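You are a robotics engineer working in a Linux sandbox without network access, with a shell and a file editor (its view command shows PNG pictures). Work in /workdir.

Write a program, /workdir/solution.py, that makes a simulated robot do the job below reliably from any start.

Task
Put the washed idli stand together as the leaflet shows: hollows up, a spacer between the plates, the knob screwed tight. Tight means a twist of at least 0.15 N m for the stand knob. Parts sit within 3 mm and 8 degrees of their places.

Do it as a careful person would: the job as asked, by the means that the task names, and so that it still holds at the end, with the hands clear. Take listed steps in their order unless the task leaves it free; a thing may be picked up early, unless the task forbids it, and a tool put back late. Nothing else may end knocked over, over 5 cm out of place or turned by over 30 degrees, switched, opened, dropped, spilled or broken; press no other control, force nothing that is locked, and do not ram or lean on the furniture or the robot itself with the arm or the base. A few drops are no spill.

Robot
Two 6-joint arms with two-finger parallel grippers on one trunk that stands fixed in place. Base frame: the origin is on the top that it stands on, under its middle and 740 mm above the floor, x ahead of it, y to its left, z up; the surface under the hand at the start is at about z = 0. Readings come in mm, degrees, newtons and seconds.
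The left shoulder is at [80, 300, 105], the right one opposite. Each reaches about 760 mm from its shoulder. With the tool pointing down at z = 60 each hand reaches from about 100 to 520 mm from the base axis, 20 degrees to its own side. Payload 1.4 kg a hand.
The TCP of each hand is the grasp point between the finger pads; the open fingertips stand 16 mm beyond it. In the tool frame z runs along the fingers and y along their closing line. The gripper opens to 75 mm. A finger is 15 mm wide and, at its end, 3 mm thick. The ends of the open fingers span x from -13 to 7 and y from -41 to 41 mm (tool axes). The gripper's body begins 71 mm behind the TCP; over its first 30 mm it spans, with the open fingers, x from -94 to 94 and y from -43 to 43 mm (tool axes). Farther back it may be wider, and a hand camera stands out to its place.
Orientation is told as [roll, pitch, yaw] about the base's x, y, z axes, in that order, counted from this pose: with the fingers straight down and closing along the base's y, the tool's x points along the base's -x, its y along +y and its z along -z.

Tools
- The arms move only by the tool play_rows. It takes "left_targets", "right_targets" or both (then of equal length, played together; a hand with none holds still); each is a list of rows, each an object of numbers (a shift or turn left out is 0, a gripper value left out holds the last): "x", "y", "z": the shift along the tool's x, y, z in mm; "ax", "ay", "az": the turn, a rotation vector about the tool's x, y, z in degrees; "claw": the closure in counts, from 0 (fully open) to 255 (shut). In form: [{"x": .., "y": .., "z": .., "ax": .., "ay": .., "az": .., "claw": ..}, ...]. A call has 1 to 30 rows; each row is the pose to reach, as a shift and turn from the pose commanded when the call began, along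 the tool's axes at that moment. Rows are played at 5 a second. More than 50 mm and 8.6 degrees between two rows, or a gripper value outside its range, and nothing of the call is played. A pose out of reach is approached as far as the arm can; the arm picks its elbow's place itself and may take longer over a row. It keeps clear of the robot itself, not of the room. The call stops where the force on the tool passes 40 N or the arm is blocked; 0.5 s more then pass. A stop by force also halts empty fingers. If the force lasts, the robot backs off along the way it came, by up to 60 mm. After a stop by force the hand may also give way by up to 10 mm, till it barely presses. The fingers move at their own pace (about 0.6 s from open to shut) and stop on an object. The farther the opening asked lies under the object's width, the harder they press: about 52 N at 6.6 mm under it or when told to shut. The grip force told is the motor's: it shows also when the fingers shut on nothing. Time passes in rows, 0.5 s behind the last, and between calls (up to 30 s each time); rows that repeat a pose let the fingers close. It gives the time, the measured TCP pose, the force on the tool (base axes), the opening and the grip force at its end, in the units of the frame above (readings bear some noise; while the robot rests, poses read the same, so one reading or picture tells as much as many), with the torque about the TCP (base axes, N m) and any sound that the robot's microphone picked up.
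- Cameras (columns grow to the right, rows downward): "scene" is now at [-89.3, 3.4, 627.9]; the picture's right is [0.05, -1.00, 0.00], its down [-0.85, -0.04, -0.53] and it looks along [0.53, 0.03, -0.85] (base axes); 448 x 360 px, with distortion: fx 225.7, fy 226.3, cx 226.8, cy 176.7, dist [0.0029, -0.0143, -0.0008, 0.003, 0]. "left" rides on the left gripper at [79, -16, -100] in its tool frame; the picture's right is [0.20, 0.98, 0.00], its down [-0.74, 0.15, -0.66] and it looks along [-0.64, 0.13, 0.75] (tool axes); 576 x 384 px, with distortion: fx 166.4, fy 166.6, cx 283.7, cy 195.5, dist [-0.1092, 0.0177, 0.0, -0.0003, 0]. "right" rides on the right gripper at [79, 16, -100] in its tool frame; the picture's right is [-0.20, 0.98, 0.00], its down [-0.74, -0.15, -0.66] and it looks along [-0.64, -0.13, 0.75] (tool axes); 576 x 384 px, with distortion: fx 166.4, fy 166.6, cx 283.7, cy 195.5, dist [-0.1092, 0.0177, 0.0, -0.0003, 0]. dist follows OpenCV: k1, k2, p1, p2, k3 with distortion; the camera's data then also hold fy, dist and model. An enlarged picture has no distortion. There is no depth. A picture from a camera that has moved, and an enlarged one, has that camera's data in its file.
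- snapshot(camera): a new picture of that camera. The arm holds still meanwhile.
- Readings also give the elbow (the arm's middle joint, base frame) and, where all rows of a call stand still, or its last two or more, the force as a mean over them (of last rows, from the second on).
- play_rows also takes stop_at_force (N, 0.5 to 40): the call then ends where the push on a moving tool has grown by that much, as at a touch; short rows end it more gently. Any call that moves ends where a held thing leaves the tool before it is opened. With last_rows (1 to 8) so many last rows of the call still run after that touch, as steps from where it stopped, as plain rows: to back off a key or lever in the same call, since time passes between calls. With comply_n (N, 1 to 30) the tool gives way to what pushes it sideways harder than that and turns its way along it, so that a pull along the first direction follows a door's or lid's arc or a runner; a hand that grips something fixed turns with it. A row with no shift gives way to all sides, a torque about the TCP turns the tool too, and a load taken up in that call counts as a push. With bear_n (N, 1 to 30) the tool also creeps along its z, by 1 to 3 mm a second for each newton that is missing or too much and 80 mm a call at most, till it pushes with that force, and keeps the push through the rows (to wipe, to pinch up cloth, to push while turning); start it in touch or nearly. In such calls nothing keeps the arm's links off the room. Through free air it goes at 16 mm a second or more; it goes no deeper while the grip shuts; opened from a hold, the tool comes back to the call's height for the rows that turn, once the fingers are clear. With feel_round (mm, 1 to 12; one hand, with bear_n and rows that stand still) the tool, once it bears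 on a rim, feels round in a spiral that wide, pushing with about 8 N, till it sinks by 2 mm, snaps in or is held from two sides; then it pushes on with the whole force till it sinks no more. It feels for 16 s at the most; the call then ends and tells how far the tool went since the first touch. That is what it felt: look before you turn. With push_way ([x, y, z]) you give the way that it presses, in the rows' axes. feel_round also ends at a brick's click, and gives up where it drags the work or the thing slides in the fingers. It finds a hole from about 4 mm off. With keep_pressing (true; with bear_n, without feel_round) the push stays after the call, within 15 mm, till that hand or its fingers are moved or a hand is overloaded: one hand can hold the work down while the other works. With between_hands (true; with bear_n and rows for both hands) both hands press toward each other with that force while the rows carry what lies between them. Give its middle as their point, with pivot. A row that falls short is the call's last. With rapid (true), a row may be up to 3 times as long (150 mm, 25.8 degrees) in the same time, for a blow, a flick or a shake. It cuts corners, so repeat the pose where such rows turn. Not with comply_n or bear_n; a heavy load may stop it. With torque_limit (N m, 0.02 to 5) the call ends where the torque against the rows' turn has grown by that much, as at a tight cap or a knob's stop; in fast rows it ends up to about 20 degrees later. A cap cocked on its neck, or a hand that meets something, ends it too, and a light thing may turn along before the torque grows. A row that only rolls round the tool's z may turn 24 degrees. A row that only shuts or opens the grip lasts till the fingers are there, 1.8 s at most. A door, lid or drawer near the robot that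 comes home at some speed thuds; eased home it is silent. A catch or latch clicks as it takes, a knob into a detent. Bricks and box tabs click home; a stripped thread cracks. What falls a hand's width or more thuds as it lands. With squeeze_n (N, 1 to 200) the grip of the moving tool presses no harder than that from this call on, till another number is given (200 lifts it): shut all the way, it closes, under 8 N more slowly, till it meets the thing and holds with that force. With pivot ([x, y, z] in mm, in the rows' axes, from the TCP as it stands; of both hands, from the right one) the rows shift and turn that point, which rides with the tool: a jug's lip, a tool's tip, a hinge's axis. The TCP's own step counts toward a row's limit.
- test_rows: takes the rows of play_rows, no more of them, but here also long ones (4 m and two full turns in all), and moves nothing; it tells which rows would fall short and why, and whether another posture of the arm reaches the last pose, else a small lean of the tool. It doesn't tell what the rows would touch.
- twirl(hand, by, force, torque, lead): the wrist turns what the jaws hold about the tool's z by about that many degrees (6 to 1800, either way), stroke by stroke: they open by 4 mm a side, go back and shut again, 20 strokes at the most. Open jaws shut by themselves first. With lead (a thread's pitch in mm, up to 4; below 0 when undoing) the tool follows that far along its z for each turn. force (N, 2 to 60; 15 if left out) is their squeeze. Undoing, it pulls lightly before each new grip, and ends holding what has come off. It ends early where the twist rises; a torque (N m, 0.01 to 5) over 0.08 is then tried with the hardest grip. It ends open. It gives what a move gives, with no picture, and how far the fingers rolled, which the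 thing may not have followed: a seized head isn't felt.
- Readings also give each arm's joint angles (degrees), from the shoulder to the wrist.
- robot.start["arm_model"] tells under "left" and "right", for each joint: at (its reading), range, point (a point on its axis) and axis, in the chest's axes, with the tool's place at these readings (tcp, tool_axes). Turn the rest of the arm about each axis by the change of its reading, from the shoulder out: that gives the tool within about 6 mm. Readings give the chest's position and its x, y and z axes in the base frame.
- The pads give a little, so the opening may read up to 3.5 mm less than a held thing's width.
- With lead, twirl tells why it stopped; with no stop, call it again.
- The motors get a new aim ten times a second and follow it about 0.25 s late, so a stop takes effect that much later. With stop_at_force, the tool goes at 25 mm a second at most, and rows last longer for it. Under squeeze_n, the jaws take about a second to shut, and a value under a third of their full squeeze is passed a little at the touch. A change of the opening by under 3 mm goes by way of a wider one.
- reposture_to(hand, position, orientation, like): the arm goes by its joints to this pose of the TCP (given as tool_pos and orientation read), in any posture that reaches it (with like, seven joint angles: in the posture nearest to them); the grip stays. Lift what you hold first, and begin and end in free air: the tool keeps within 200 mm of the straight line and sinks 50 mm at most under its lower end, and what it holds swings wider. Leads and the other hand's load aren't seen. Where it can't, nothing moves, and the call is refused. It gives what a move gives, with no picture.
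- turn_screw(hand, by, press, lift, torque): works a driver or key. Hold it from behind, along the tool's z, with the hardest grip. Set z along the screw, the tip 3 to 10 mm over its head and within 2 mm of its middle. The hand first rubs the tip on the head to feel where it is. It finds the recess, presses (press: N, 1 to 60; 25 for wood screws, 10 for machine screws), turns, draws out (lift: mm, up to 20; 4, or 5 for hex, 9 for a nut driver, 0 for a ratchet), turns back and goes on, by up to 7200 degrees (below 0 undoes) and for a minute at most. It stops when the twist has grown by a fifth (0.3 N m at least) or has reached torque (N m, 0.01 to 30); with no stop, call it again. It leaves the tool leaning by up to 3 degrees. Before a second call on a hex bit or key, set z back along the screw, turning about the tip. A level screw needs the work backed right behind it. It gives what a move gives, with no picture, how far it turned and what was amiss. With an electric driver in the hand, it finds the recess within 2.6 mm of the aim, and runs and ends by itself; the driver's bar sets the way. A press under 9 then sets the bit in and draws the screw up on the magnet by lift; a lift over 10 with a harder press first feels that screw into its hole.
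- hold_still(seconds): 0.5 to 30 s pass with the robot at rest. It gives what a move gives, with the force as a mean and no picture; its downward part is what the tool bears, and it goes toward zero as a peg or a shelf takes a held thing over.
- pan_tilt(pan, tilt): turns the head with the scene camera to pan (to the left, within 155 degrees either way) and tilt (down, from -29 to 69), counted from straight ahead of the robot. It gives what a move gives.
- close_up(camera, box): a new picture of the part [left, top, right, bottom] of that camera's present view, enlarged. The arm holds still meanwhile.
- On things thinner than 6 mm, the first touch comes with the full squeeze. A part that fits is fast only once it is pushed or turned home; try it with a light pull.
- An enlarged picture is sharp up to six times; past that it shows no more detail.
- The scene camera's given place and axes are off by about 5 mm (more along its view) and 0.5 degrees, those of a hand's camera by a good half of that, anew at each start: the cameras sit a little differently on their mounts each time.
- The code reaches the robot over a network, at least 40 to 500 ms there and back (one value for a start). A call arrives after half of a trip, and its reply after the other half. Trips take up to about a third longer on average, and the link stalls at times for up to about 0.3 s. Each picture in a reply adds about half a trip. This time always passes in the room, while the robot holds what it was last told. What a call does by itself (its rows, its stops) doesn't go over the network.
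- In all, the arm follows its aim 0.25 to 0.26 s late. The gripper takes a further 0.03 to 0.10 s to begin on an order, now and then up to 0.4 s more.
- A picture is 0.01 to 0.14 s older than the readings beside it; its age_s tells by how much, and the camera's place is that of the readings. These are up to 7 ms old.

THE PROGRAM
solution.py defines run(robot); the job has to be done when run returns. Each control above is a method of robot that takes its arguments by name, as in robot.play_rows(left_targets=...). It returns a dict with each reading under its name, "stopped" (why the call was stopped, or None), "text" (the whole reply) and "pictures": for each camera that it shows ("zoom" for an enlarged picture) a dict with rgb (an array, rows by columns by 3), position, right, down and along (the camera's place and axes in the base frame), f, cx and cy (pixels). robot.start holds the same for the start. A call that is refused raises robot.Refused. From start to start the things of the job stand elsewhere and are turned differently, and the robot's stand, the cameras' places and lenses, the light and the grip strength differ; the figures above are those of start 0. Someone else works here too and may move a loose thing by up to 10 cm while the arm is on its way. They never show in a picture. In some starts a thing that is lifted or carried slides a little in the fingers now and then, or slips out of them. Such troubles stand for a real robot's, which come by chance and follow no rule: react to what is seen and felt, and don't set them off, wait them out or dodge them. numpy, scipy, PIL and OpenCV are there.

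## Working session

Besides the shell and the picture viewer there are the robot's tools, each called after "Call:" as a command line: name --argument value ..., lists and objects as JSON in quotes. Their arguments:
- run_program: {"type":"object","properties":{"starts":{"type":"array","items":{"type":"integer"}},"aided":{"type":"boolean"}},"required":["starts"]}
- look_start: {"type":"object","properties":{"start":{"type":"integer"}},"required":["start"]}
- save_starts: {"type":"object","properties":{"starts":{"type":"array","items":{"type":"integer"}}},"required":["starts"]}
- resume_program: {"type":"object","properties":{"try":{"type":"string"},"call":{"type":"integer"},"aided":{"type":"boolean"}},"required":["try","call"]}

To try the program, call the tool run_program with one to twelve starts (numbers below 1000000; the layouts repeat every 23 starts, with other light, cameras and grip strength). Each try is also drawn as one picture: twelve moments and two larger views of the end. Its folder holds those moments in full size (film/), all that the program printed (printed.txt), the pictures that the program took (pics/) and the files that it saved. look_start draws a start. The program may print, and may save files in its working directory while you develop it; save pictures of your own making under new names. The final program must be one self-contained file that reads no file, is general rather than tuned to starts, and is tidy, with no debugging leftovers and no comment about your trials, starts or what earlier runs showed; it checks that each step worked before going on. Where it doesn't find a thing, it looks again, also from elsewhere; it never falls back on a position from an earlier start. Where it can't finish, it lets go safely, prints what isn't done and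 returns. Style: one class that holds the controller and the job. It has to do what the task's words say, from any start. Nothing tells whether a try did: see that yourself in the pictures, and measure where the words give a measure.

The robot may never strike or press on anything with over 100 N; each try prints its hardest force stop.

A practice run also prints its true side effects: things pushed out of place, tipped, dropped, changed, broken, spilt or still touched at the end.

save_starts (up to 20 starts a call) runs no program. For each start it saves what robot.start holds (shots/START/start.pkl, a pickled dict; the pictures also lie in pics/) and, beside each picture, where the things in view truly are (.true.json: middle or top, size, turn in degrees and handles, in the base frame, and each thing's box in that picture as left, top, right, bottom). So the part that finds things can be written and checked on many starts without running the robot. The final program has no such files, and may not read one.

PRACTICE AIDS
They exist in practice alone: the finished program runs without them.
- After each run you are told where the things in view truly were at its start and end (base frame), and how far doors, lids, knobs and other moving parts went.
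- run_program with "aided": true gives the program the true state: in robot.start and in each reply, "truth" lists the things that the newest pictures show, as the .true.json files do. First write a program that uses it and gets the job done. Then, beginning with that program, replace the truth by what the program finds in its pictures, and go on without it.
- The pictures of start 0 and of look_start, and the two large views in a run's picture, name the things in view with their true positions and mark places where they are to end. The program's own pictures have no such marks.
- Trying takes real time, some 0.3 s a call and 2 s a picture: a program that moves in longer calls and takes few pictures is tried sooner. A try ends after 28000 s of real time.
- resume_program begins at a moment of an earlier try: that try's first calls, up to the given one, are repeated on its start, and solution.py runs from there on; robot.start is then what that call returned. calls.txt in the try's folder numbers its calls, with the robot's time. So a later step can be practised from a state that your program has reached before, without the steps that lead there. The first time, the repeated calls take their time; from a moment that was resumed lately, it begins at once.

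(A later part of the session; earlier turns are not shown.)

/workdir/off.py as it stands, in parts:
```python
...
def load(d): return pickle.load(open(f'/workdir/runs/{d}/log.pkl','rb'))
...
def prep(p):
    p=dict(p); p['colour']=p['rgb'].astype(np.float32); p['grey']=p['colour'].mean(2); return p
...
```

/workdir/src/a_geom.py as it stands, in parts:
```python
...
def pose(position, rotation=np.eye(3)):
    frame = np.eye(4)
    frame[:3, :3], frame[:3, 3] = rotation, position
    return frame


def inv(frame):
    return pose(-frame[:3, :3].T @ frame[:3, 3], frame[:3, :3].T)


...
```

Call:
run_program --starts '[23,24,25,26,27,28,29,30,31,32,33,34]' --aided true

```text
start 23: the program ran to its end; ended at 13 s after 18 calls; force stops 0; side effects: none; picture: runs/015_start23/film.png
truly, at the start (base frame, mm): idli stand foot middle [442.0, 57.0, 65.0], turned 14.0 degrees; idli plate middle [267.0, 335.0, 16.0], turned -95.0 degrees; spacer sleeve middle [200.0, 470.0, 16.0], turned 94.0 degrees; idli plate middle [227.0, -221.0, 16.0], turned -62.0 degrees; spacer sleeve middle [330.0, -467.0, 12.0], turned -88.0 degrees; idli plate middle [435.0, 431.0, 16.0], turned -55.0 degrees; spacer sleeve middle [291.0, 447.0, 16.0], turned 28.0 degrees; idli plate middle [401.0, -306.0, 16.0], turned -22.0 degrees; stand knob middle [382.0, -145.0, 24.0], turned 138.0 degrees; light green tray middle [314.0, -264.0, 6.0], turned -82.0 degrees; green tray middle [351.0, 383.0, 6.0], turned -95.0 degrees; leaflet middle [646.0, 55.0, 133.0], turned -89.0 degrees
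truly, at the end (base frame, mm): idli stand foot middle [442.0, 57.0, 65.0], turned 14.0 degrees; idli plate middle [267.0, 335.0, 16.0], turned -95.0 degrees; spacer sleeve middle [200.0, 470.0, 16.0], turned 94.0 degrees; idli plate middle [227.0, -221.0, 16.0], turned -62.0 degrees; spacer sleeve middle [330.0, -467.0, 12.0], turned -88.0 degrees; idli plate middle [435.0, 431.0, 16.0], turned -55.0 degrees; spacer sleeve middle [291.0, 447.0, 16.0], turned 28.0 degrees; idli plate middle [401.0, -306.0, 16.0], turned -22.0 degrees; stand knob middle [382.0, -145.0, 24.0], turned 138.0 degrees; green tray middle [351.0, 383.0, 6.0], turned -95.0 degrees; light green tray middle [314.0, -264.0, 6.0], turned -82.0 degrees
[124.9  295.35]
[([200.0, 470.0, 16.0], 0), ([330.0, -467.0, 12.0], 0), ([291.0, 447.0, 16.0], 0)]

start 24: the program ran to its end; ended at 13 s after 18 calls; force stops 0; side effects: none; picture: runs/015_start24/film.png
truly, at the start (base frame, mm): idli stand foot middle [304.0, -78.0, 65.0], turned -155.0 degrees; idli plate middle [290.0, 215.0, 16.0], turned -90.0 degrees; idli plate middle [260.0, -300.0, 16.0], turned -67.0 degrees; spacer sleeve middle [207.0, -486.0, 16.0], turned -87.0 degrees; idli plate middle [450.0, 325.0, 16.0], turned -50.0 degrees; spacer sleeve middle [251.0, 89.0, 12.0], turned -159.0 degrees; idli plate middle [426.0, -402.0, 16.0], turned -27.0 degrees; stand knob middle [442.0, -256.0, 24.0], turned -87.0 degrees; green tray middle [370.0, 270.0, 6.0], turned -90.0 degrees; light green tray middle [343.0, -351.0, 6.0], turned -87.0 degrees; leaflet middle [651.0, -71.0, 133.0], turned -89.0 degrees
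truly, at the end (base frame, mm): idli stand foot middle [304.0, -78.0, 65.0], turned -155.0 degrees; idli plate middle [290.0, 215.0, 16.0], turned -90.0 degrees; spacer sleeve middle [218.0, 392.0, 16.0], turned 44.0 degrees; idli plate middle [260.0, -300.0, 16.0], turned -67.0 degrees; spacer sleeve middle [207.0, -486.0, 16.0], turned -87.0 degrees; idli plate middle [450.0, 325.0, 16.0], turned -50.0 degrees; spacer sleeve middle [251.0, 89.0, 12.0], turned -159.0 degrees; idli plate middle [426.0, -402.0, 16.0], turned -27.0 degrees; stand knob middle [442.0, -256.0, 24.0], turned -87.0 degrees; light green tray middle [343.0, -351.0, 6.0], turned -87.0 degrees; green tray middle [370.0, 270.0, 6.0], turned -90.0 degrees
[152.84 321.36]
[([218.0, 392.0, 16.0], 0), ([207.0, -486.0, 16.0], 0), ([251.0, 89.0, 12.0], 0)]

start 25: the program ran to its end; ended at 16 s after 18 calls; force stops 0; side effects: none; picture: runs/015_start25/film.png
truly, at the start (base frame, mm): idli stand foot middle [160.0, 13.0, 65.0], turned -137.0 degrees; idli plate middle [221.0, 259.0, 16.0], turned -94.0 degrees; spacer sleeve middle [185.0, 522.0, 12.0], turned -171.0 degrees; idli plate middle [240.0, -265.0, 16.0], turned -70.0 degrees; idli plate middle [388.0, 358.0, 16.0], turned -54.0 degrees; spacer sleeve middle [282.0, 96.0, 12.0], turned -150.0 degrees; idli plate middle [400.0, -375.0, 16.0], turned -30.0 degrees; stand knob middle [424.0, -230.0, 24.0], turned -90.0 degrees; light green tray middle [320.0, -320.0, 6.0], turned -90.0 degrees; green tray middle [305.0, 308.0, 6.0], turned -94.0 degrees; leaflet middle [598.0, -38.0, 133.0], turned -89.0 degrees
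truly, at the end (base frame, mm): idli stand foot middle [160.0, 13.0, 65.0], turned -137.0 degrees; idli plate middle [221.0, 259.0, 16.0], turned -94.0 degrees; spacer sleeve middle [185.0, 522.0, 12.0], turned -171.0 degrees; idli plate middle [240.0, -265.0, 16.0], turned -70.0 degrees; spacer sleeve middle [128.0, -427.0, 8.0], turned -112.0 degrees; idli plate middle [388.0, 358.0, 16.0], turned -54.0 degrees; spacer sleeve middle [282.0, 96.0, 12.0], turned -150.0 degrees; idli plate middle [400.0, -375.0, 16.0], turned -30.0 degrees; stand knob middle [424.0, -230.0, 24.0], turned -90.0 degrees; green tray middle [305.0, 308.0, 6.0], turned -94.0 degrees; light green tray middle [320.0, -320.0, 6.0], turned -90.0 degrees
[100.46 275.76]
[([185.0, 522.0, 12.0], 0), ([128.0, -427.0, 8.0], 90), ([282.0, 96.0, 12.0], 0)]

start 26: the program ran to its end; ended at 13 s after 18 calls; force stops 0; side effects: none; picture: runs/015_start26/film.png
truly, at the start (base frame, mm): idli stand foot middle [170.0, -24.0, 65.0], turned 32.0 degrees; idli plate middle [290.0, 215.0, 16.0], turned -90.0 degrees; spacer sleeve middle [38.0, 154.0, 12.0], turned -138.0 degrees; idli plate middle [265.0, -249.0, 16.0], turned -72.0 degrees; spacer sleeve middle [262.0, -551.0, 12.0], turned -169.0 degrees; idli plate middle [450.0, 325.0, 16.0], turned -50.0 degrees; spacer sleeve middle [511.0, 74.0, 12.0], turned 85.0 degrees; idli plate middle [421.0, -364.0, 16.0], turned -32.0 degrees; stand knob middle [450.0, -220.0, 24.0], turned -92.0 degrees; green tray middle [370.0, 270.0, 6.0], turned -90.0 degrees; light green tray middle [343.0, -306.0, 6.0], turned -92.0 degrees; leaflet middle [645.0, -50.0, 133.0], turned -90.0 degrees
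truly, at the end (base frame, mm): idli stand foot middle [170.0, -24.0, 65.0], turned 32.0 degrees; idli plate middle [290.0, 215.0, 16.0], turned -90.0 degrees; spacer sleeve middle [38.0, 154.0, 12.0], turned -138.0 degrees; idli plate middle [265.0, -249.0, 16.0], turned -72.0 degrees; spacer sleeve middle [262.0, -551.0, 12.0], turned -169.0 degrees; idli plate middle [450.0, 325.0, 16.0], turned -50.0 degrees; spacer sleeve middle [511.0, 74.0, 12.0], turned 85.0 degrees; idli plate middle [421.0, -364.0, 16.0], turned -32.0 degrees; stand knob middle [450.0, -220.0, 24.0], turned -92.0 degrees; green tray middle [370.0, 270.0, 6.0], turned -90.0 degrees; light green tray middle [343.0, -306.0, 6.0], turned -92.0 degrees
[100.49 261.64]
[([38.0, 154.0, 12.0], 0), ([262.0, -551.0, 12.0], 0), ([511.0, 74.0, 12.0], 0)]

start 27: the program ran to its end; ended at 16 s after 18 calls; force stops 0; side effects: none; picture: runs/015_start27/film.png
truly, at the start (base frame, mm): idli stand foot middle [362.0, 124.0, 65.0], turned 13.0 degrees; idli plate middle [230.0, 349.0, 16.0], turned -98.0 degrees; spacer sleeve middle [208.0, 163.0, 12.0], turned -128.0 degrees; idli plate middle [240.0, -201.0, 16.0], turned -72.0 degrees; spacer sleeve middle [229.0, -384.0, 16.0], turned -59.0 degrees; idli plate middle [404.0, 436.0, 16.0], turned -58.0 degrees; spacer sleeve middle [510.0, 168.0, 12.0], turned -56.0 degrees; idli plate middle [396.0, -317.0, 16.0], turned -32.0 degrees; stand knob middle [425.0, -173.0, 24.0], turned -92.0 degrees; light green tray middle [318.0, -259.0, 6.0], turned -92.0 degrees; green tray middle [317.0, 393.0, 6.0], turned -98.0 degrees; leaflet middle [645.0, 50.0, 133.0], turned -90.0 degrees
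truly, at the end (base frame, mm): idli stand foot middle [362.0, 124.0, 65.0], turned 13.0 degrees; idli plate middle [230.0, 349.0, 16.0], turned -98.0 degrees; spacer sleeve middle [208.0, 163.0, 12.0], turned -128.0 degrees; idli plate middle [240.0, -201.0, 16.0], turned -72.0 degrees; spacer sleeve middle [229.0, -384.0, 16.0], turned -59.0 degrees; idli plate middle [404.0, 436.0, 16.0], turned -58.0 degrees; spacer sleeve middle [510.0, 168.0, 12.0], turned -56.0 degrees; idli plate middle [396.0, -317.0, 16.0], turned -32.0 degrees; stand knob middle [425.0, -173.0, 24.0], turned -92.0 degrees; green tray middle [317.0, 393.0, 6.0], turned -98.0 degrees; light green tray middle [318.0, -259.0, 6.0], turned -92.0 degrees
[117.8  283.02]
[([208.0, 163.0, 12.0], 0), ([229.0, -384.0, 16.0], 0), ([510.0, 168.0, 12.0], 0)]

start 28: the program ran to its end; ended at 11 s after 18 calls; force stops 0; side effects: none; picture: runs/015_start28/film.png
truly, at the start (base frame, mm): idli stand foot middle [300.0, -93.0, 65.0], turned -70.0 degrees; idli plate middle [275.0, 255.0, 16.0], turned -92.0 degrees; idli plate middle [253.0, -329.0, 16.0], turned -63.0 degrees; spacer sleeve middle [261.0, -513.0, 16.0], turned 130.0 degrees; idli plate middle [439.0, 360.0, 16.0], turned -52.0 degrees; spacer sleeve middle [360.0, 81.0, 12.0], turned 6.0 degrees; idli plate middle [425.0, -418.0, 16.0], turned -23.0 degrees; stand knob middle [432.0, -271.0, 24.0], turned -83.0 degrees; green tray middle [357.0, 308.0, 6.0], turned -92.0 degrees; light green tray middle [339.0, -374.0, 6.0], turned -83.0 degrees; leaflet middle [645.0, -50.0, 133.0], turned -90.0 degrees
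truly, at the end (base frame, mm): idli stand foot middle [300.0, -93.0, 65.0], turned -70.0 degrees; idli plate middle [275.0, 255.0, 16.0], turned -92.0 degrees; spacer sleeve middle [219.0, 378.0, 16.0], turned -148.0 degrees; idli plate middle [253.0, -329.0, 16.0], turned -63.0 degrees; spacer sleeve middle [261.0, -513.0, 16.0], turned 130.0 degrees; idli plate middle [439.0, 360.0, 16.0], turned -52.0 degrees; spacer sleeve middle [360.0, 81.0, 12.0], turned 6.0 degrees; idli plate middle [425.0, -418.0, 16.0], turned -23.0 degrees; stand knob middle [432.0, -271.0, 24.0], turned -83.0 degrees; green tray middle [357.0, 308.0, 6.0], turned -92.0 degrees; light green tray middle [339.0, -374.0, 6.0], turned -83.0 degrees
[137.02 293.41]
[([219.0, 378.0, 16.0], 0), ([261.0, -513.0, 16.0], 0), ([360.0, 81.0, 12.0], 0)]

start 29: the program ran to its end; ended at 14 s after 18 calls; force stops 0; side effects: none; picture: runs/015_start29/film.png
truly, at the start (base frame, mm): idli stand foot middle [395.0, -74.0, 65.0], turned 87.0 degrees; idli plate middle [237.0, 196.0, 16.0], turned -92.0 degrees; idli plate middle [260.0, -351.0, 16.0], turned -76.0 degrees; spacer sleeve middle [302.0, -176.0, 12.0], turned 52.0 degrees; idli plate middle [400.0, 300.0, 16.0], turned -52.0 degrees; spacer sleeve middle [458.0, 41.0, 12.0], turned 134.0 degrees; idli plate middle [408.0, -477.0, 16.0], turned -36.0 degrees; stand knob middle [446.0, -335.0, 24.0], turned -96.0 degrees; green tray middle [319.0, 248.0, 6.0], turned -92.0 degrees; light green tray middle [334.0, -414.0, 6.0], turned -96.0 degrees; leaflet middle [645.0, -75.0, 133.0], turned -91.0 degrees
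truly, at the end (base frame, mm): idli stand foot middle [395.0, -74.0, 65.0], turned 87.0 degrees; idli plate middle [237.0, 196.0, 16.0], turned -92.0 degrees; spacer sleeve middle [203.0, 430.0, 12.0], turned 82.0 degrees; idli plate middle [260.0, -351.0, 16.0], turned -76.0 degrees; spacer sleeve middle [302.0, -176.0, 12.0], turned 52.0 degrees; idli plate middle [400.0, 300.0, 16.0], turned -52.0 degrees; spacer sleeve middle [458.0, 41.0, 12.0], turned 134.0 degrees; idli plate middle [408.0, -477.0, 16.0], turned -36.0 degrees; stand knob middle [446.0, -335.0, 24.0], turned -96.0 degrees; light green tray middle [334.0, -414.0, 6.0], turned -96.0 degrees; green tray middle [319.0, 248.0, 6.0], turned -92.0 degrees
[ 90.89 236.57]
[([203.0, 430.0, 12.0], 0), ([302.0, -176.0, 12.0], 0), ([458.0, 41.0, 12.0], 0)]

start 30: the program ran to its end; ended at 14 s after 18 calls; force stops 0; side effects: none; picture: runs/015_start30/film.png
truly, at the start (base frame, mm): idli stand foot middle [366.0, -127.0, 65.0], turned 126.0 degrees; idli plate middle [258.0, 252.0, 16.0], turned -94.0 degrees; spacer sleeve middle [207.0, 364.0, 16.0], turned -100.0 degrees; idli plate middle [226.0, -338.0, 16.0], turned -69.0 degrees; spacer sleeve middle [196.0, -524.0, 16.0], turned -28.0 degrees; idli plate middle [426.0, 350.0, 16.0], turned -54.0 degrees; spacer sleeve middle [244.0, 75.0, 12.0], turned -83.0 degrees; idli plate middle [388.0, -446.0, 16.0], turned -29.0 degrees; stand knob middle [409.0, -300.0, 24.0], turned -89.0 degrees; green tray middle [342.0, 301.0, 6.0], turned -94.0 degrees; light green tray middle [307.0, -392.0, 6.0], turned -89.0 degrees; leaflet middle [645.0, -50.0, 133.0], turned -90.0 degrees
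truly, at the end (base frame, mm): idli stand foot middle [366.0, -127.0, 65.0], turned 126.0 degrees; idli plate middle [258.0, 252.0, 16.0], turned -94.0 degrees; spacer sleeve middle [207.0, 364.0, 16.0], turned -100.0 degrees; idli plate middle [226.0, -338.0, 16.0], turned -69.0 degrees; spacer sleeve middle [196.0, -524.0, 16.0], turned -28.0 degrees; idli plate middle [426.0, 350.0, 16.0], turned -54.0 degrees; spacer sleeve middle [244.0, 75.0, 12.0], turned -83.0 degrees; idli plate middle [388.0, -446.0, 16.0], turned -29.0 degrees; stand knob middle [409.0, -300.0, 24.0], turned -89.0 degrees; light green tray middle [307.0, -392.0, 6.0], turned -89.0 degrees; green tray middle [342.0, 301.0, 6.0], turned -94.0 degrees
[127.79 278.06]
[([207.0, 364.0, 16.0], 0), ([196.0, -524.0, 16.0], 0), ([244.0, 75.0, 12.0], 0)]

start 31: the program ran to its end; ended at 13 s after 18 calls; force stops 0; side effects: none; picture: runs/015_start31/film.png
truly, at the start (base frame, mm): idli stand foot middle [376.0, -60.0, 65.0], turned 29.0 degrees; idli plate middle [251.0, 228.0, 16.0], turned 104.0 degrees; spacer sleeve middle [96.0, 53.0, 12.0], turned -54.0 degrees; idli plate middle [240.0, -315.0, 16.0], turned -70.0 degrees; spacer sleeve middle [128.0, -486.0, 8.0], turned 78.0 degrees; idli plate middle [490.0, 338.0, 15.0], turned -128.0 degrees; idli plate middle [400.0, -425.0, 16.0], turned -30.0 degrees; stand knob middle [424.0, -280.0, 24.0], turned -90.0 degrees; green tray middle [320.0, 270.0, 6.0], turned -90.0 degrees; light green tray middle [320.0, -370.0, 6.0], turned -90.0 degrees; leaflet middle [595.0, -50.0, 133.0], turned -90.0 degrees
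truly, at the end (base frame, mm): idli stand foot middle [376.0, -60.0, 65.0], turned 29.0 degrees; idli plate middle [251.0, 228.0, 16.0], turned 104.0 degrees; spacer sleeve middle [96.0, 53.0, 12.0], turned -54.0 degrees; idli plate middle [240.0, -315.0, 16.0], turned -70.0 degrees; spacer sleeve middle [128.0, -486.0, 8.0], turned 78.0 degrees; idli plate middle [490.0, 338.0, 15.0], turned -128.0 degrees; spacer sleeve middle [198.0, 370.0, 16.0], turned -39.0 degrees; idli plate middle [400.0, -425.0, 16.0], turned -30.0 degrees; stand knob middle [424.0, -280.0, 24.0], turned -90.0 degrees; light green tray middle [320.0, -370.0, 6.0], turned -90.0 degrees; green tray middle [320.0, 270.0, 6.0], turned -90.0 degrees
[132.98 302.59]
[([96.0, 53.0, 12.0], 0), ([128.0, -486.0, 8.0], 90), ([198.0, 370.0, 16.0], 0)]

start 32: the program ran to its end; ended at 14 s after 18 calls; force stops 0; side effects: none; picture: runs/015_start32/film.png
truly, at the start (base frame, mm): idli stand foot middle [425.0, 83.0, 65.0], turned 148.0 degrees; idli plate middle [278.0, 455.0, 16.0], turned -88.0 degrees; spacer sleeve middle [471.0, 250.0, 12.0], turned 51.0 degrees; idli plate middle [241.0, -164.0, 16.0], turned -68.0 degrees; spacer sleeve middle [367.0, -90.0, 16.0], turned 6.0 degrees; idli plate middle [435.0, 570.0, 16.0], turned -48.0 degrees; spacer sleeve middle [184.0, 216.0, 12.0], turned -30.0 degrees; idli plate middle [405.0, -268.0, 16.0], turned -28.0 degrees; stand knob middle [424.0, -122.0, 24.0], turned -88.0 degrees; light green tray middle [323.0, -216.0, 6.0], turned -88.0 degrees; green tray middle [357.0, 513.0, 6.0], turned -88.0 degrees; leaflet middle [635.0, 76.0, 133.0], turned -87.0 degrees
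truly, at the end (base frame, mm): idli stand foot middle [425.0, 83.0, 65.0], turned 148.0 degrees; idli plate middle [278.0, 455.0, 16.0], turned -88.0 degrees; spacer sleeve middle [471.0, 250.0, 12.0], turned 51.0 degrees; idli plate middle [241.0, -164.0, 16.0], turned -68.0 degrees; spacer sleeve middle [367.0, -90.0, 16.0], turned 6.0 degrees; idli plate middle [435.0, 570.0, 16.0], turned -48.0 degrees; spacer sleeve middle [184.0, 216.0, 12.0], turned -30.0 degrees; idli plate middle [405.0, -268.0, 16.0], turned -28.0 degrees; stand knob middle [424.0, -122.0, 24.0], turned -88.0 degrees; light green tray middle [323.0, -216.0, 6.0], turned -88.0 degrees; green tray middle [357.0, 513.0, 6.0], turned -88.0 degrees
[151.94 315.03]
[([471.0, 250.0, 12.0], 0), ([367.0, -90.0, 16.0], 0), ([184.0, 216.0, 12.0], 0)]

start 33: the program ran to its end; ended at 13 s after 18 calls; force stops 0; side effects: none; picture: runs/015_start33/film.png
truly, at the start (base frame, mm): idli stand foot middle [385.0, 74.0, 65.0], turned 160.0 degrees; idli plate middle [268.0, 315.0, 16.0], turned -93.0 degrees; spacer sleeve middle [293.0, 490.0, 16.0], turned -74.0 degrees; idli plate middle [238.0, -231.0, 16.0], turned -62.0 degrees; spacer sleeve middle [247.0, -414.0, 16.0], turned 27.0 degrees; idli plate middle [519.0, 420.0, 15.0], turned 42.0 degrees; spacer sleeve middle [516.0, 120.0, 12.0], turned -75.0 degrees; idli plate middle [413.0, -316.0, 16.0], turned -22.0 degrees; stand knob middle [415.0, -169.0, 24.0], turned -82.0 degrees; green tray middle [351.0, 365.0, 6.0], turned -93.0 degrees; light green tray middle [325.0, -273.0, 6.0], turned -82.0 degrees; leaflet middle [645.0, 50.0, 133.0], turned -90.0 degrees
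truly, at the end (base frame, mm): idli stand foot middle [385.0, 74.0, 65.0], turned 160.0 degrees; idli plate middle [268.0, 315.0, 16.0], turned -93.0 degrees; spacer sleeve middle [293.0, 490.0, 16.0], turned -74.0 degrees; idli plate middle [238.0, -231.0, 16.0], turned -62.0 degrees; spacer sleeve middle [247.0, -414.0, 16.0], turned 27.0 degrees; idli plate middle [519.0, 420.0, 15.0], turned 42.0 degrees; spacer sleeve middle [516.0, 120.0, 12.0], turned -75.0 degrees; idli plate middle [413.0, -316.0, 16.0], turned -22.0 degrees; stand knob middle [415.0, -169.0, 24.0], turned -82.0 degrees; light green tray middle [325.0, -273.0, 6.0], turned -82.0 degrees; green tray middle [351.0, 365.0, 6.0], turned -93.0 degrees
[104.66 275.25]
[([293.0, 490.0, 16.0], 0), ([247.0, -414.0, 16.0], 0), ([516.0, 120.0, 12.0], 0)]

start 34: the program ran to its end; ended at 13 s after 18 calls; force stops 0; side effects: none; picture: runs/015_start34/film.png
truly, at the start (base frame, mm): idli stand foot middle [260.0, -126.0, 65.0], turned -127.0 degrees; idli plate middle [283.0, 130.0, 16.0], turned -91.0 degrees; spacer sleeve middle [214.0, 255.0, 16.0], turned -167.0 degrees; idli plate middle [239.0, -353.0, 16.0], turned -74.0 degrees; spacer sleeve middle [284.0, -658.0, 12.0], turned 31.0 degrees; idli plate middle [446.0, 237.0, 16.0], turned -51.0 degrees; spacer sleeve middle [262.0, 237.0, 16.0], turned -38.0 degrees; idli plate middle [391.0, -474.0, 16.0], turned -34.0 degrees; stand knob middle [425.0, -331.0, 24.0], turned -94.0 degrees; green tray middle [365.0, 183.0, 6.0], turned -91.0 degrees; light green tray middle [315.0, -413.0, 6.0], turned -94.0 degrees; leaflet middle [635.0, -200.0, 133.0], turned -86.0 degrees
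truly, at the end (base frame, mm): idli stand foot middle [260.0, -126.0, 65.0], turned -127.0 degrees; idli plate middle [283.0, 130.0, 16.0], turned -91.0 degrees; spacer sleeve middle [214.0, 255.0, 16.0], turned -167.0 degrees; idli plate middle [239.0, -353.0, 16.0], turned -74.0 degrees; idli plate middle [446.0, 237.0, 16.0], turned -51.0 degrees; spacer sleeve middle [262.0, 237.0, 16.0], turned -38.0 degrees; idli plate middle [391.0, -474.0, 16.0], turned -34.0 degrees; stand knob middle [425.0, -331.0, 24.0], turned -94.0 degrees; green tray middle [365.0, 183.0, 6.0], turned -91.0 degrees; light green tray middle [315.0, -413.0, 6.0], turned -94.0 degrees; leaflet middle [635.0, -200.0, 133.0], turned -86.0 degrees
[156.   335.86]
[([214.0, 255.0, 16.0], 0), ([284.0, -658.0, 12.0], 0), ([262.0, 237.0, 16.0], 0)]
```

Call:
run_program --starts '[35,36,37,38,39,40,41,42,43,44,45]' --aided true

```text
start 35: the program ran to its end; ended at 11 s after 18 calls; force stops 0; side effects: none; picture: runs/016_start35/film.png
truly, at the start (base frame, mm): idli stand foot middle [185.0, -63.0, 65.0], turned -138.0 degrees; idli plate middle [271.0, 207.0, 16.0], turned -85.0 degrees; spacer sleeve middle [196.0, 341.0, 16.0], turned -131.0 degrees; idli plate middle [241.0, -313.0, 16.0], turned -57.0 degrees; idli plate middle [420.0, 330.0, 16.0], turned -45.0 degrees; spacer sleeve middle [237.0, 359.0, 16.0], turned 86.0 degrees; idli plate middle [422.0, -384.0, 16.0], turned -17.0 degrees; stand knob middle [406.0, -230.0, 24.0], turned 69.0 degrees; green tray middle [345.0, 268.0, 6.0], turned -85.0 degrees; light green tray middle [332.0, -349.0, 6.0], turned -77.0 degrees; leaflet middle [645.0, -50.0, 133.0], turned -90.0 degrees
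truly, at the end (base frame, mm): idli stand foot middle [185.0, -63.0, 65.0], turned -138.0 degrees; idli plate middle [271.0, 207.0, 16.0], turned -85.0 degrees; spacer sleeve middle [196.0, 341.0, 16.0], turned -131.0 degrees; idli plate middle [241.0, -313.0, 16.0], turned -57.0 degrees; spacer sleeve middle [225.0, -454.0, 16.0], turned 112.0 degrees; idli plate middle [420.0, 330.0, 16.0], turned -45.0 degrees; spacer sleeve middle [237.0, 359.0, 16.0], turned 86.0 degrees; idli plate middle [422.0, -384.0, 16.0], turned -17.0 degrees; stand knob middle [406.0, -230.0, 24.0], turned 69.0 degrees; green tray middle [345.0, 268.0, 6.0], turned -85.0 degrees; light green tray middle [332.0, -349.0, 6.0], turned -77.0 degrees
[118.07 266.32]
[([196.0, 341.0, 16.0], 0), ([225.0, -454.0, 16.0], 0), ([237.0, 359.0, 16.0], 0)]

start 36: the program ran to its end; ended at 15 s after 18 calls; force stops 0; side effects: none; picture: runs/016_start36/film.png
truly, at the start (base frame, mm): idli stand foot middle [273.0, -122.0, 65.0], turned 104.0 degrees; idli plate middle [266.0, 180.0, 16.0], turned -91.0 degrees; spacer sleeve middle [232.0, 47.0, 12.0], turned 2.0 degrees; idli plate middle [264.0, -398.0, 16.0], turned -64.0 degrees; spacer sleeve middle [205.0, -570.0, 16.0], turned 34.0 degrees; idli plate middle [428.0, 288.0, 16.0], turned -51.0 degrees; spacer sleeve middle [449.0, 16.0, 12.0], turned -98.0 degrees; idli plate middle [434.0, -492.0, 16.0], turned -24.0 degrees; stand knob middle [444.0, -345.0, 24.0], turned -84.0 degrees; green tray middle [347.0, 234.0, 6.0], turned -91.0 degrees; light green tray middle [349.0, -445.0, 6.0], turned -84.0 degrees; leaflet middle [650.0, -107.0, 133.0], turned -91.0 degrees
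truly, at the end (base frame, mm): idli stand foot middle [273.0, -122.0, 65.0], turned 104.0 degrees; idli plate middle [266.0, 180.0, 16.0], turned -91.0 degrees; spacer sleeve middle [232.0, 47.0, 12.0], turned 2.0 degrees; idli plate middle [264.0, -398.0, 16.0], turned -64.0 degrees; spacer sleeve middle [205.0, -570.0, 16.0], turned 34.0 degrees; idli plate middle [428.0, 288.0, 16.0], turned -51.0 degrees; spacer sleeve middle [449.0, 16.0, 12.0], turned -98.0 degrees; idli plate middle [434.0, -492.0, 16.0], turned -24.0 degrees; stand knob middle [444.0, -345.0, 24.0], turned -84.0 degrees; green tray middle [347.0, 234.0, 6.0], turned -91.0 degrees; light green tray middle [349.0, -445.0, 6.0], turned -84.0 degrees
[131.51 279.75]
[([232.0, 47.0, 12.0], 0), ([205.0, -570.0, 16.0], 0), ([449.0, 16.0, 12.0], 0)]

start 37: the program ran to its end; ended at 12 s after 18 calls; force stops 0; side effects: none; picture: runs/016_start37/film.png
truly, at the start (base frame, mm): idli stand foot middle [225.0, 72.0, 65.0], turned -46.0 degrees; idli plate middle [240.0, 365.0, 16.0], turned -90.0 degrees; spacer sleeve middle [123.0, 504.0, 12.0], turned 37.0 degrees; idli plate middle [239.0, -171.0, 16.0], turned -70.0 degrees; spacer sleeve middle [187.0, -348.0, 16.0], turned -139.0 degrees; idli plate middle [400.0, 475.0, 16.0], turned -50.0 degrees; spacer sleeve middle [336.0, 214.0, 12.0], turned 30.0 degrees; idli plate middle [399.0, -281.0, 16.0], turned -30.0 degrees; stand knob middle [423.0, -136.0, 24.0], turned -90.0 degrees; light green tray middle [319.0, -226.0, 6.0], turned -90.0 degrees; green tray middle [320.0, 420.0, 6.0], turned -90.0 degrees; leaflet middle [595.0, 100.0, 133.0], turned -90.0 degrees
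truly, at the end (base frame, mm): idli stand foot middle [225.0, 72.0, 65.0], turned -46.0 degrees; idli plate middle [240.0, 365.0, 16.0], turned -90.0 degrees; spacer sleeve middle [123.0, 504.0, 12.0], turned 37.0 degrees; idli plate middle [239.0, -171.0, 16.0], turned -70.0 degrees; spacer sleeve middle [187.0, -348.0, 16.0], turned -139.0 degrees; idli plate middle [400.0, 475.0, 16.0], turned -50.0 degrees; spacer sleeve middle [336.0, 214.0, 12.0], turned 30.0 degrees; idli plate middle [399.0, -281.0, 16.0], turned -30.0 degrees; stand knob middle [423.0, -136.0, 24.0], turned -90.0 degrees; green tray middle [320.0, 420.0, 6.0], turned -90.0 degrees; light green tray middle [319.0, -226.0, 6.0], turned -90.0 degrees; leaflet middle [595.0, 100.0, 133.0], turned -90.0 degrees
[141.75 308.72]
[([123.0, 504.0, 12.0], 0), ([187.0, -348.0, 16.0], 0), ([336.0, 214.0, 12.0], 0)]

start 38: the program ran to its end; ended at 20 s after 18 calls; force stops 0; side effects: none; picture: runs/016_start38/film.png
truly, at the start (base frame, mm): idli stand foot middle [261.0, -92.0, 65.0], turned 38.0 degrees; idli plate middle [277.0, 174.0, 16.0], turned -87.0 degrees; spacer sleeve middle [210.0, 316.0, 16.0], turned -24.0 degrees; idli plate middle [272.0, -307.0, 16.0], turned -69.0 degrees; spacer sleeve middle [127.0, -450.0, 12.0], turned -121.0 degrees; idli plate middle [432.0, 291.0, 16.0], turned -47.0 degrees; spacer sleeve middle [433.0, 439.0, 12.0], turned 56.0 degrees; idli plate middle [433.0, -416.0, 16.0], turned -29.0 degrees; stand knob middle [474.0, -252.0, 24.0], turned 139.0 degrees; green tray middle [355.0, 232.0, 6.0], turned -87.0 degrees; light green tray middle [353.0, -362.0, 6.0], turned -89.0 degrees; leaflet middle [645.0,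 -50.0, 133.0], turned -90.0 degrees
truly, at the end (base frame, mm): idli stand foot middle [261.0, -92.0, 65.0], turned 38.0 degrees; idli plate middle [277.0, 174.0, 16.0], turned -87.0 degrees; spacer sleeve middle [210.0, 316.0, 16.0], turned -24.0 degrees; idli plate middle [272.0, -307.0, 16.0], turned -69.0 degrees; spacer sleeve middle [127.0, -450.0, 12.0], turned -121.0 degrees; idli plate middle [432.0, 291.0, 16.0], turned -47.0 degrees; spacer sleeve middle [433.0, 439.0, 12.0], turned 56.0 degrees; idli plate middle [433.0, -416.0, 16.0], turned -29.0 degrees; stand knob middle [474.0, -252.0, 24.0], turned 139.0 degrees; light green tray middle [353.0, -362.0, 6.0], turned -89.0 degrees; green tray middle [355.0, 232.0, 6.0], turned -87.0 degrees
[168.72 337.85]
[([210.0, 316.0, 16.0], 0), ([127.0, -450.0, 12.0], 0), ([433.0, 439.0, 12.0], 0)]

start 39: the program ran to its end; ended at 19 s after 18 calls; force stops 0; side effects: none; picture: runs/016_start39/film.png
truly, at the start (base frame, mm): idli stand foot middle [169.0, 30.0, 65.0], turned -84.0 degrees; idli plate middle [230.0, 246.0, 16.0], turned -90.0 degrees; spacer sleeve middle [333.0, 546.0, 12.0], turned -148.0 degrees; idli plate middle [231.0, -256.0, 16.0], turned -76.0 degrees; spacer sleeve middle [257.0, -125.0, 12.0], turned 162.0 degrees; idli plate middle [390.0, 356.0, 16.0], turned -50.0 degrees; spacer sleeve middle [299.0, 114.0, 12.0], turned 140.0 degrees; idli plate middle [377.0, -383.0, 16.0], turned -36.0 degrees; stand knob middle [403.0, -222.0, 24.0], turned -108.0 degrees; green tray middle [310.0, 301.0, 6.0], turned -90.0 degrees; light green tray middle [304.0, -319.0, 6.0], turned -96.0 degrees; leaflet middle [596.0, -11.0, 133.0], turned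 -90.0 degrees
truly, at the end (base frame, mm): idli stand foot middle [169.0, 30.0, 65.0], turned -84.0 degrees; idli plate middle [230.0, 246.0, 16.0], turned -90.0 degrees; spacer sleeve middle [333.0, 546.0, 12.0], turned -148.0 degrees; idli plate middle [231.0, -256.0, 16.0], turned -76.0 degrees; spacer sleeve middle [257.0, -125.0, 12.0], turned 162.0 degrees; idli plate middle [390.0, 356.0, 16.0], turned -50.0 degrees; spacer sleeve middle [299.0, 114.0, 12.0], turned 140.0 degrees; idli plate middle [377.0, -383.0, 16.0], turned -36.0 degrees; stand knob middle [403.0, -222.0, 24.0], turned -108.0 degrees; light green tray middle [304.0, -319.0, 6.0], turned -96.0 degrees; green tray middle [310.0, 301.0, 6.0], turned -90.0 degrees
[111.73 270.27]
[([333.0, 546.0, 12.0], 0), ([257.0, -125.0, 12.0], 0), ([299.0, 114.0, 12.0], 0)]

start 40: the program ran to its end; ended at 11 s after 18 calls; force stops 0; side effects: none; picture: runs/016_start40/film.png
truly, at the start (base frame, mm): idli stand foot middle [155.0, -50.0, 65.0], turned -146.0 degrees; idli plate middle [240.0, 215.0, 16.0], turned -90.0 degrees; spacer sleeve middle [372.0, 186.0, 16.0], turned 19.0 degrees; idli plate middle [240.0, -315.0, 16.0], turned -70.0 degrees; spacer sleeve middle [92.0, -501.0, 12.0], turned -44.0 degrees; idli plate middle [400.0, 325.0, 16.0], turned -50.0 degrees; spacer sleeve middle [249.0, 361.0, 16.0], turned -71.0 degrees; idli plate middle [400.0, -425.0, 16.0], turned -30.0 degrees; stand knob middle [424.0, -280.0, 24.0], turned -90.0 degrees; green tray middle [320.0, 270.0, 6.0], turned -90.0 degrees; light green tray middle [320.0, -370.0, 6.0], turned -90.0 degrees; leaflet middle [603.0, -68.0, 133.0], turned -90.0 degrees
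truly, at the end (base frame, mm): idli stand foot middle [155.0, -50.0, 65.0], turned -146.0 degrees; idli plate middle [240.0, 215.0, 16.0], turned -90.0 degrees; spacer sleeve middle [372.0, 186.0, 16.0], turned 19.0 degrees; idli plate middle [240.0, -315.0, 16.0], turned -70.0 degrees; spacer sleeve middle [92.0, -501.0, 12.0], turned -44.0 degrees; idli plate middle [400.0, 325.0, 16.0], turned -50.0 degrees; spacer sleeve middle [249.0, 361.0, 16.0], turned -71.0 degrees; idli plate middle [400.0, -425.0, 16.0], turned -30.0 degrees; stand knob middle [424.0, -280.0, 24.0], turned -90.0 degrees; green tray middle [320.0, 270.0, 6.0], turned -90.0 degrees; light green tray middle [320.0, -370.0, 6.0], turned -90.0 degrees
[130.7  293.16]
[([372.0, 186.0, 16.0], 0), ([92.0, -501.0, 12.0], 0), ([249.0, 361.0, 16.0], 0)]

start 41: the program ran to its end; ended at 12 s after 18 calls; force stops 0; side effects: none; picture: runs/016_start41/film.png
truly, at the start (base frame, mm): idli stand foot middle [307.0, 131.0, 65.0], turned 88.0 degrees; idli plate middle [282.0, 321.0, 16.0], turned -92.0 degrees; spacer sleeve middle [383.0, 575.0, 12.0], turned -151.0 degrees; idli plate middle [243.0, -181.0, 16.0], turned -63.0 degrees; spacer sleeve middle [228.0, -488.0, 12.0], turned 3.0 degrees; idli plate middle [447.0, 424.0, 16.0], turned -52.0 degrees; spacer sleeve middle [459.0, 83.0, 12.0], turned -167.0 degrees; idli plate middle [415.0, -271.0, 16.0], turned -23.0 degrees; stand knob middle [421.0, -124.0, 24.0], turned -83.0 degrees; green tray middle [364.0, 372.0, 6.0], turned -92.0 degrees; light green tray middle [329.0, -226.0, 6.0], turned -83.0 degrees; leaflet middle [650.0, 39.0, 133.0], turned -90.0 degrees
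truly, at the end (base frame, mm): idli stand foot middle [307.0, 131.0, 65.0], turned 88.0 degrees; idli plate middle [282.0, 321.0, 16.0], turned -92.0 degrees; spacer sleeve middle [383.0, 575.0, 12.0], turned -151.0 degrees; idli plate middle [243.0, -181.0, 16.0], turned -63.0 degrees; spacer sleeve middle [228.0, -488.0, 12.0], turned 3.0 degrees; idli plate middle [447.0, 424.0, 16.0], turned -52.0 degrees; spacer sleeve middle [459.0, 83.0, 12.0], turned -167.0 degrees; idli plate middle [415.0, -271.0, 16.0], turned -23.0 degrees; stand knob middle [421.0, -124.0, 24.0], turned -83.0 degrees; green tray middle [364.0, 372.0, 6.0], turned -92.0 degrees; light green tray middle [329.0, -226.0, 6.0], turned -83.0 degrees
[119.95 282.1 ]
[([383.0, 575.0, 12.0], 0), ([228.0, -488.0, 12.0], 0), ([459.0, 83.0, 12.0], 0)]

start 42: the program ran to its end; ended at 20 s after 18 calls; force stops 0; side effects: none; picture: runs/016_start42/film.png
truly, at the start (base frame, mm): idli stand foot middle [403.0, -57.0, 65.0], turned -170.0 degrees; idli plate middle [290.0, 215.0, 16.0], turned -90.0 degrees; spacer sleeve middle [322.0, 484.0, 12.0], turned -107.0 degrees; idli plate middle [290.0, -315.0, 16.0], turned -70.0 degrees; spacer sleeve middle [133.0, -490.0, 12.0], turned 71.0 degrees; idli plate middle [472.0, 323.0, 17.0], turned -83.0 degrees; spacer sleeve middle [407.0, 72.0, 12.0], turned 114.0 degrees; idli plate middle [450.0, -425.0, 16.0], turned -30.0 degrees; stand knob middle [473.0, -261.0, 24.0], turned 125.0 degrees; green tray middle [370.0, 270.0, 6.0], turned -90.0 degrees; light green tray middle [370.0, -370.0, 6.0], turned -90.0 degrees; leaflet middle [645.0, -50.0, 133.0], turned -90.0 degrees
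truly, at the end (base frame, mm): idli stand foot middle [403.0, -57.0, 65.0], turned -170.0 degrees; idli plate middle [290.0, 215.0, 16.0], turned -90.0 degrees; spacer sleeve middle [322.0, 484.0, 12.0], turned -107.0 degrees; idli plate middle [290.0, -315.0, 16.0], turned -70.0 degrees; spacer sleeve middle [133.0, -490.0, 12.0], turned 71.0 degrees; idli plate middle [472.0, 323.0, 17.0], turned -83.0 degrees; spacer sleeve middle [407.0, 72.0, 12.0], turned 114.0 degrees; idli plate middle [450.0, -425.0, 16.0], turned -30.0 degrees; stand knob middle [473.0, -261.0, 24.0], turned 125.0 degrees; green tray middle [370.0, 270.0, 6.0], turned -90.0 degrees; light green tray middle [370.0, -370.0, 6.0], turned -90.0 degrees
[129.26 304.5 ]
[([322.0, 484.0, 12.0], 0), ([133.0, -490.0, 12.0], 0), ([407.0, 72.0, 12.0], 0)]

start 43: the program ran to its end; ended at 10 s after 18 calls; force stops 0; side effects: none; picture: runs/016_start43/film.png
truly, at the start (base frame, mm): idli stand foot middle [276.0, 134.0, 65.0], turned 179.0 degrees; idli plate middle [290.0, 315.0, 16.0], turned -90.0 degrees; spacer sleeve middle [197.0, 551.0, 12.0], turned 106.0 degrees; idli plate middle [268.0, -216.0, 16.0], turned -74.0 degrees; idli plate middle [450.0, 425.0, 16.0], turned -50.0 degrees; spacer sleeve middle [377.0, 179.0, 12.0], turned -28.0 degrees; idli plate middle [420.0, -337.0, 16.0], turned -34.0 degrees; stand knob middle [454.0, -195.0, 24.0], turned -94.0 degrees; light green tray middle [344.0, -277.0, 6.0], turned -94.0 degrees; green tray middle [370.0, 370.0, 6.0], turned -90.0 degrees; leaflet middle [645.0, 50.0, 133.0], turned -90.0 degrees
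truly, at the end (base frame, mm): idli stand foot middle [276.0, 134.0, 65.0], turned 179.0 degrees; idli plate middle [290.0, 315.0, 16.0], turned -90.0 degrees; spacer sleeve middle [197.0, 551.0, 12.0], turned 106.0 degrees; idli plate middle [268.0, -216.0, 16.0], turned -74.0 degrees; spacer sleeve middle [209.0, -378.0, 16.0], turned 3.0 degrees; idli plate middle [450.0, 425.0, 16.0], turned -50.0 degrees; spacer sleeve middle [377.0, 179.0, 12.0], turned -28.0 degrees; idli plate middle [420.0, -337.0, 16.0], turned -34.0 degrees; stand knob middle [454.0, -195.0, 24.0], turned -94.0 degrees; light green tray middle [344.0, -277.0, 6.0], turned -94.0 degrees; green tray middle [370.0, 370.0, 6.0], turned -90.0 degrees
[121.82 295.74]
[([197.0, 551.0, 12.0], 0), ([209.0, -378.0, 16.0], 0), ([377.0, 179.0, 12.0], 0)]

start 44: the program ran to its end; ended at 11 s after 18 calls; force stops 0; side effects: none; picture: runs/016_start44/film.png
truly, at the start (base frame, mm): idli stand foot middle [447.0, -85.0, 65.0], turned -176.0 degrees; idli plate middle [278.0, 281.0, 16.0], turned -80.0 degrees; spacer sleeve middle [407.0, 124.0, 12.0], turned 126.0 degrees; idli plate middle [290.0, -265.0, 16.0], turned -70.0 degrees; spacer sleeve middle [249.0, -513.0, 12.0], turned 167.0 degrees; idli plate middle [416.0, 418.0, 16.0], turned -40.0 degrees; spacer sleeve middle [228.0, 388.0, 16.0], turned 46.0 degrees; idli plate middle [450.0, -375.0, 16.0], turned -30.0 degrees; stand knob middle [474.0, -230.0, 24.0], turned -90.0 degrees; light green tray middle [370.0, -320.0, 6.0], turned -90.0 degrees; green tray middle [347.0, 350.0, 6.0], turned -80.0 degrees; leaflet middle [645.0, 0.0, 133.0], turned -90.0 degrees
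truly, at the end (base frame, mm): idli stand foot middle [447.0, -85.0, 65.0], turned -176.0 degrees; idli plate middle [278.0, 281.0, 16.0], turned -80.0 degrees; spacer sleeve middle [407.0, 124.0, 12.0], turned 126.0 degrees; idli plate middle [290.0, -265.0, 16.0], turned -70.0 degrees; spacer sleeve middle [249.0, -513.0, 12.0], turned 167.0 degrees; idli plate middle [416.0, 418.0, 16.0], turned -40.0 degrees; spacer sleeve middle [228.0, 388.0, 16.0], turned 46.0 degrees; idli plate middle [450.0, -375.0, 16.0], turned -30.0 degrees; stand knob middle [474.0, -230.0, 24.0], turned -90.0 degrees; light green tray middle [370.0, -320.0, 6.0], turned -90.0 degrees; green tray middle [347.0, 350.0, 6.0], turned -80.0 degrees
[126.34 284.82]
[([407.0, 124.0, 12.0], 0), ([249.0, -513.0, 12.0], 0), ([228.0, 388.0, 16.0], 0)]

start 45: the program ran to its end; ended at 14 s after 18 calls; force stops 0; side effects: none; picture: runs/016_start45/film.png
truly, at the start (base frame, mm): idli stand foot middle [216.0, -81.0, 65.0], turned 83.0 degrees; idli plate middle [240.0, 156.0, 16.0], turned -90.0 degrees; spacer sleeve middle [355.0, 262.0, 16.0], turned 140.0 degrees; idli plate middle [241.0, -399.0, 16.0], turned -68.0 degrees; spacer sleeve middle [327.0, -629.0, 12.0], turned -85.0 degrees; idli plate middle [466.0, 256.0, 17.0], turned -88.0 degrees; spacer sleeve middle [377.0, 80.0, 16.0], turned -106.0 degrees; idli plate middle [404.0, -505.0, 16.0], turned -28.0 degrees; stand knob middle [424.0, -359.0, 24.0], turned -88.0 degrees; green tray middle [320.0, 212.0, 6.0], turned -90.0 degrees; light green tray middle [322.0, -452.0, 6.0], turned -88.0 degrees; leaflet middle [636.0, -260.0, 133.0], turned -89.0 degrees
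truly, at the end (base frame, mm): idli stand foot middle [216.0, -81.0, 65.0], turned 83.0 degrees; idli plate middle [240.0, 156.0, 16.0], turned -90.0 degrees; spacer sleeve middle [355.0, 262.0, 16.0], turned 140.0 degrees; idli plate middle [241.0, -399.0, 16.0], turned -68.0 degrees; idli plate middle [466.0, 256.0, 17.0], turned -88.0 degrees; spacer sleeve middle [377.0, 80.0, 16.0], turned -106.0 degrees; idli plate middle [404.0, -505.0, 16.0], turned -28.0 degrees; stand knob middle [424.0, -359.0, 24.0], turned -88.0 degrees; leaflet middle [636.0, -260.0, 133.0], turned -89.0 degrees; light green tray middle [322.0, -452.0, 6.0], turned -88.0 degrees; green tray middle [320.0, 212.0, 6.0], turned -90.0 degrees
[130.61 291.01]
[([355.0, 262.0, 16.0], 0), ([327.0, -629.0, 12.0], 0), ([377.0, 80.0, 16.0], 0)]
```

```bash
cd /workdir
cat > mos.py <<'E'
from off import *
RUNS=sorted(glob.glob('runs/015_*')+glob.glob('runs/016_*'))
def mosaic(tiles,low=(-30,-760),high=(620,700),step=0.8):
    eye=tiles[0]['frame'][:3,3]; f=(eye[2]-12)/step
    size=int((high[1]-low[1])/step),int((high[0]-low[0])/step)
    view={'frame':pose(eye,np.array([[0,-1.,0],[-1,0,0],[0,0,-1]])),'f':f,'cx':(high[1]-eye[1])/step,'cy':(high[0]-eye[0])/step}
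    K=lambda p:np.array([[p['f'],0,p['cx']],[0,p['f'],p['cy']],[0,0,1]])
    tot=np.zeros((size[1],size[0],4),np.float32)
    for t in tiles:
        H=K(view)@view['frame'][:3,:3].T@t['frame'][:3,:3]@np.linalg.inv(K(t))
        h,w=t['grey'].shape; wt=np.outer(np.minimum(np.arange(h),np.arange(h)[::-1]),np.minimum(np.arange(w),np.arange(w)[::-1])).astype(np.float32)[...,None]
        tot+=cv2.warpPerspective(np.dstack([t['colour']*wt,wt]),H,size)
    view['colour']=tot[...,:3]/np.maximum(tot[...,3:],1e-6); view['grey']=view['colour'].mean(2); view['rgb']=view['colour'].clip(0,255).astype(np.uint8)
    return view
if __name__=='__main__':
    ims=[]
    for r in [RUNS[i] for i in (2,11,9,22)]:
        L=load(r[5:]); t=[prep(e['pic']) for e in L['log'] if e['tag']=='tile']; print(t[0]['rgb'].shape,t[0]['f'],t[0]['frame'][:3,3]); v=mosaic(t); ims.append(v['rgb'])
    cv2.imwrite('v/m.png',np.vstack(ims[:2])[...,::-1])
E
python3 mos.py
```

```text
(358, 448, 3) 920.2 [-91.9   4.5 625.3]
(358, 448, 3) 891.1 [-83.2 -20.6 638.7]
(358, 448, 3) 796.6 [-82.5  13.2 637.5]
(358, 448, 3) 820.9 [-87.7 -13.6 631. ]
```

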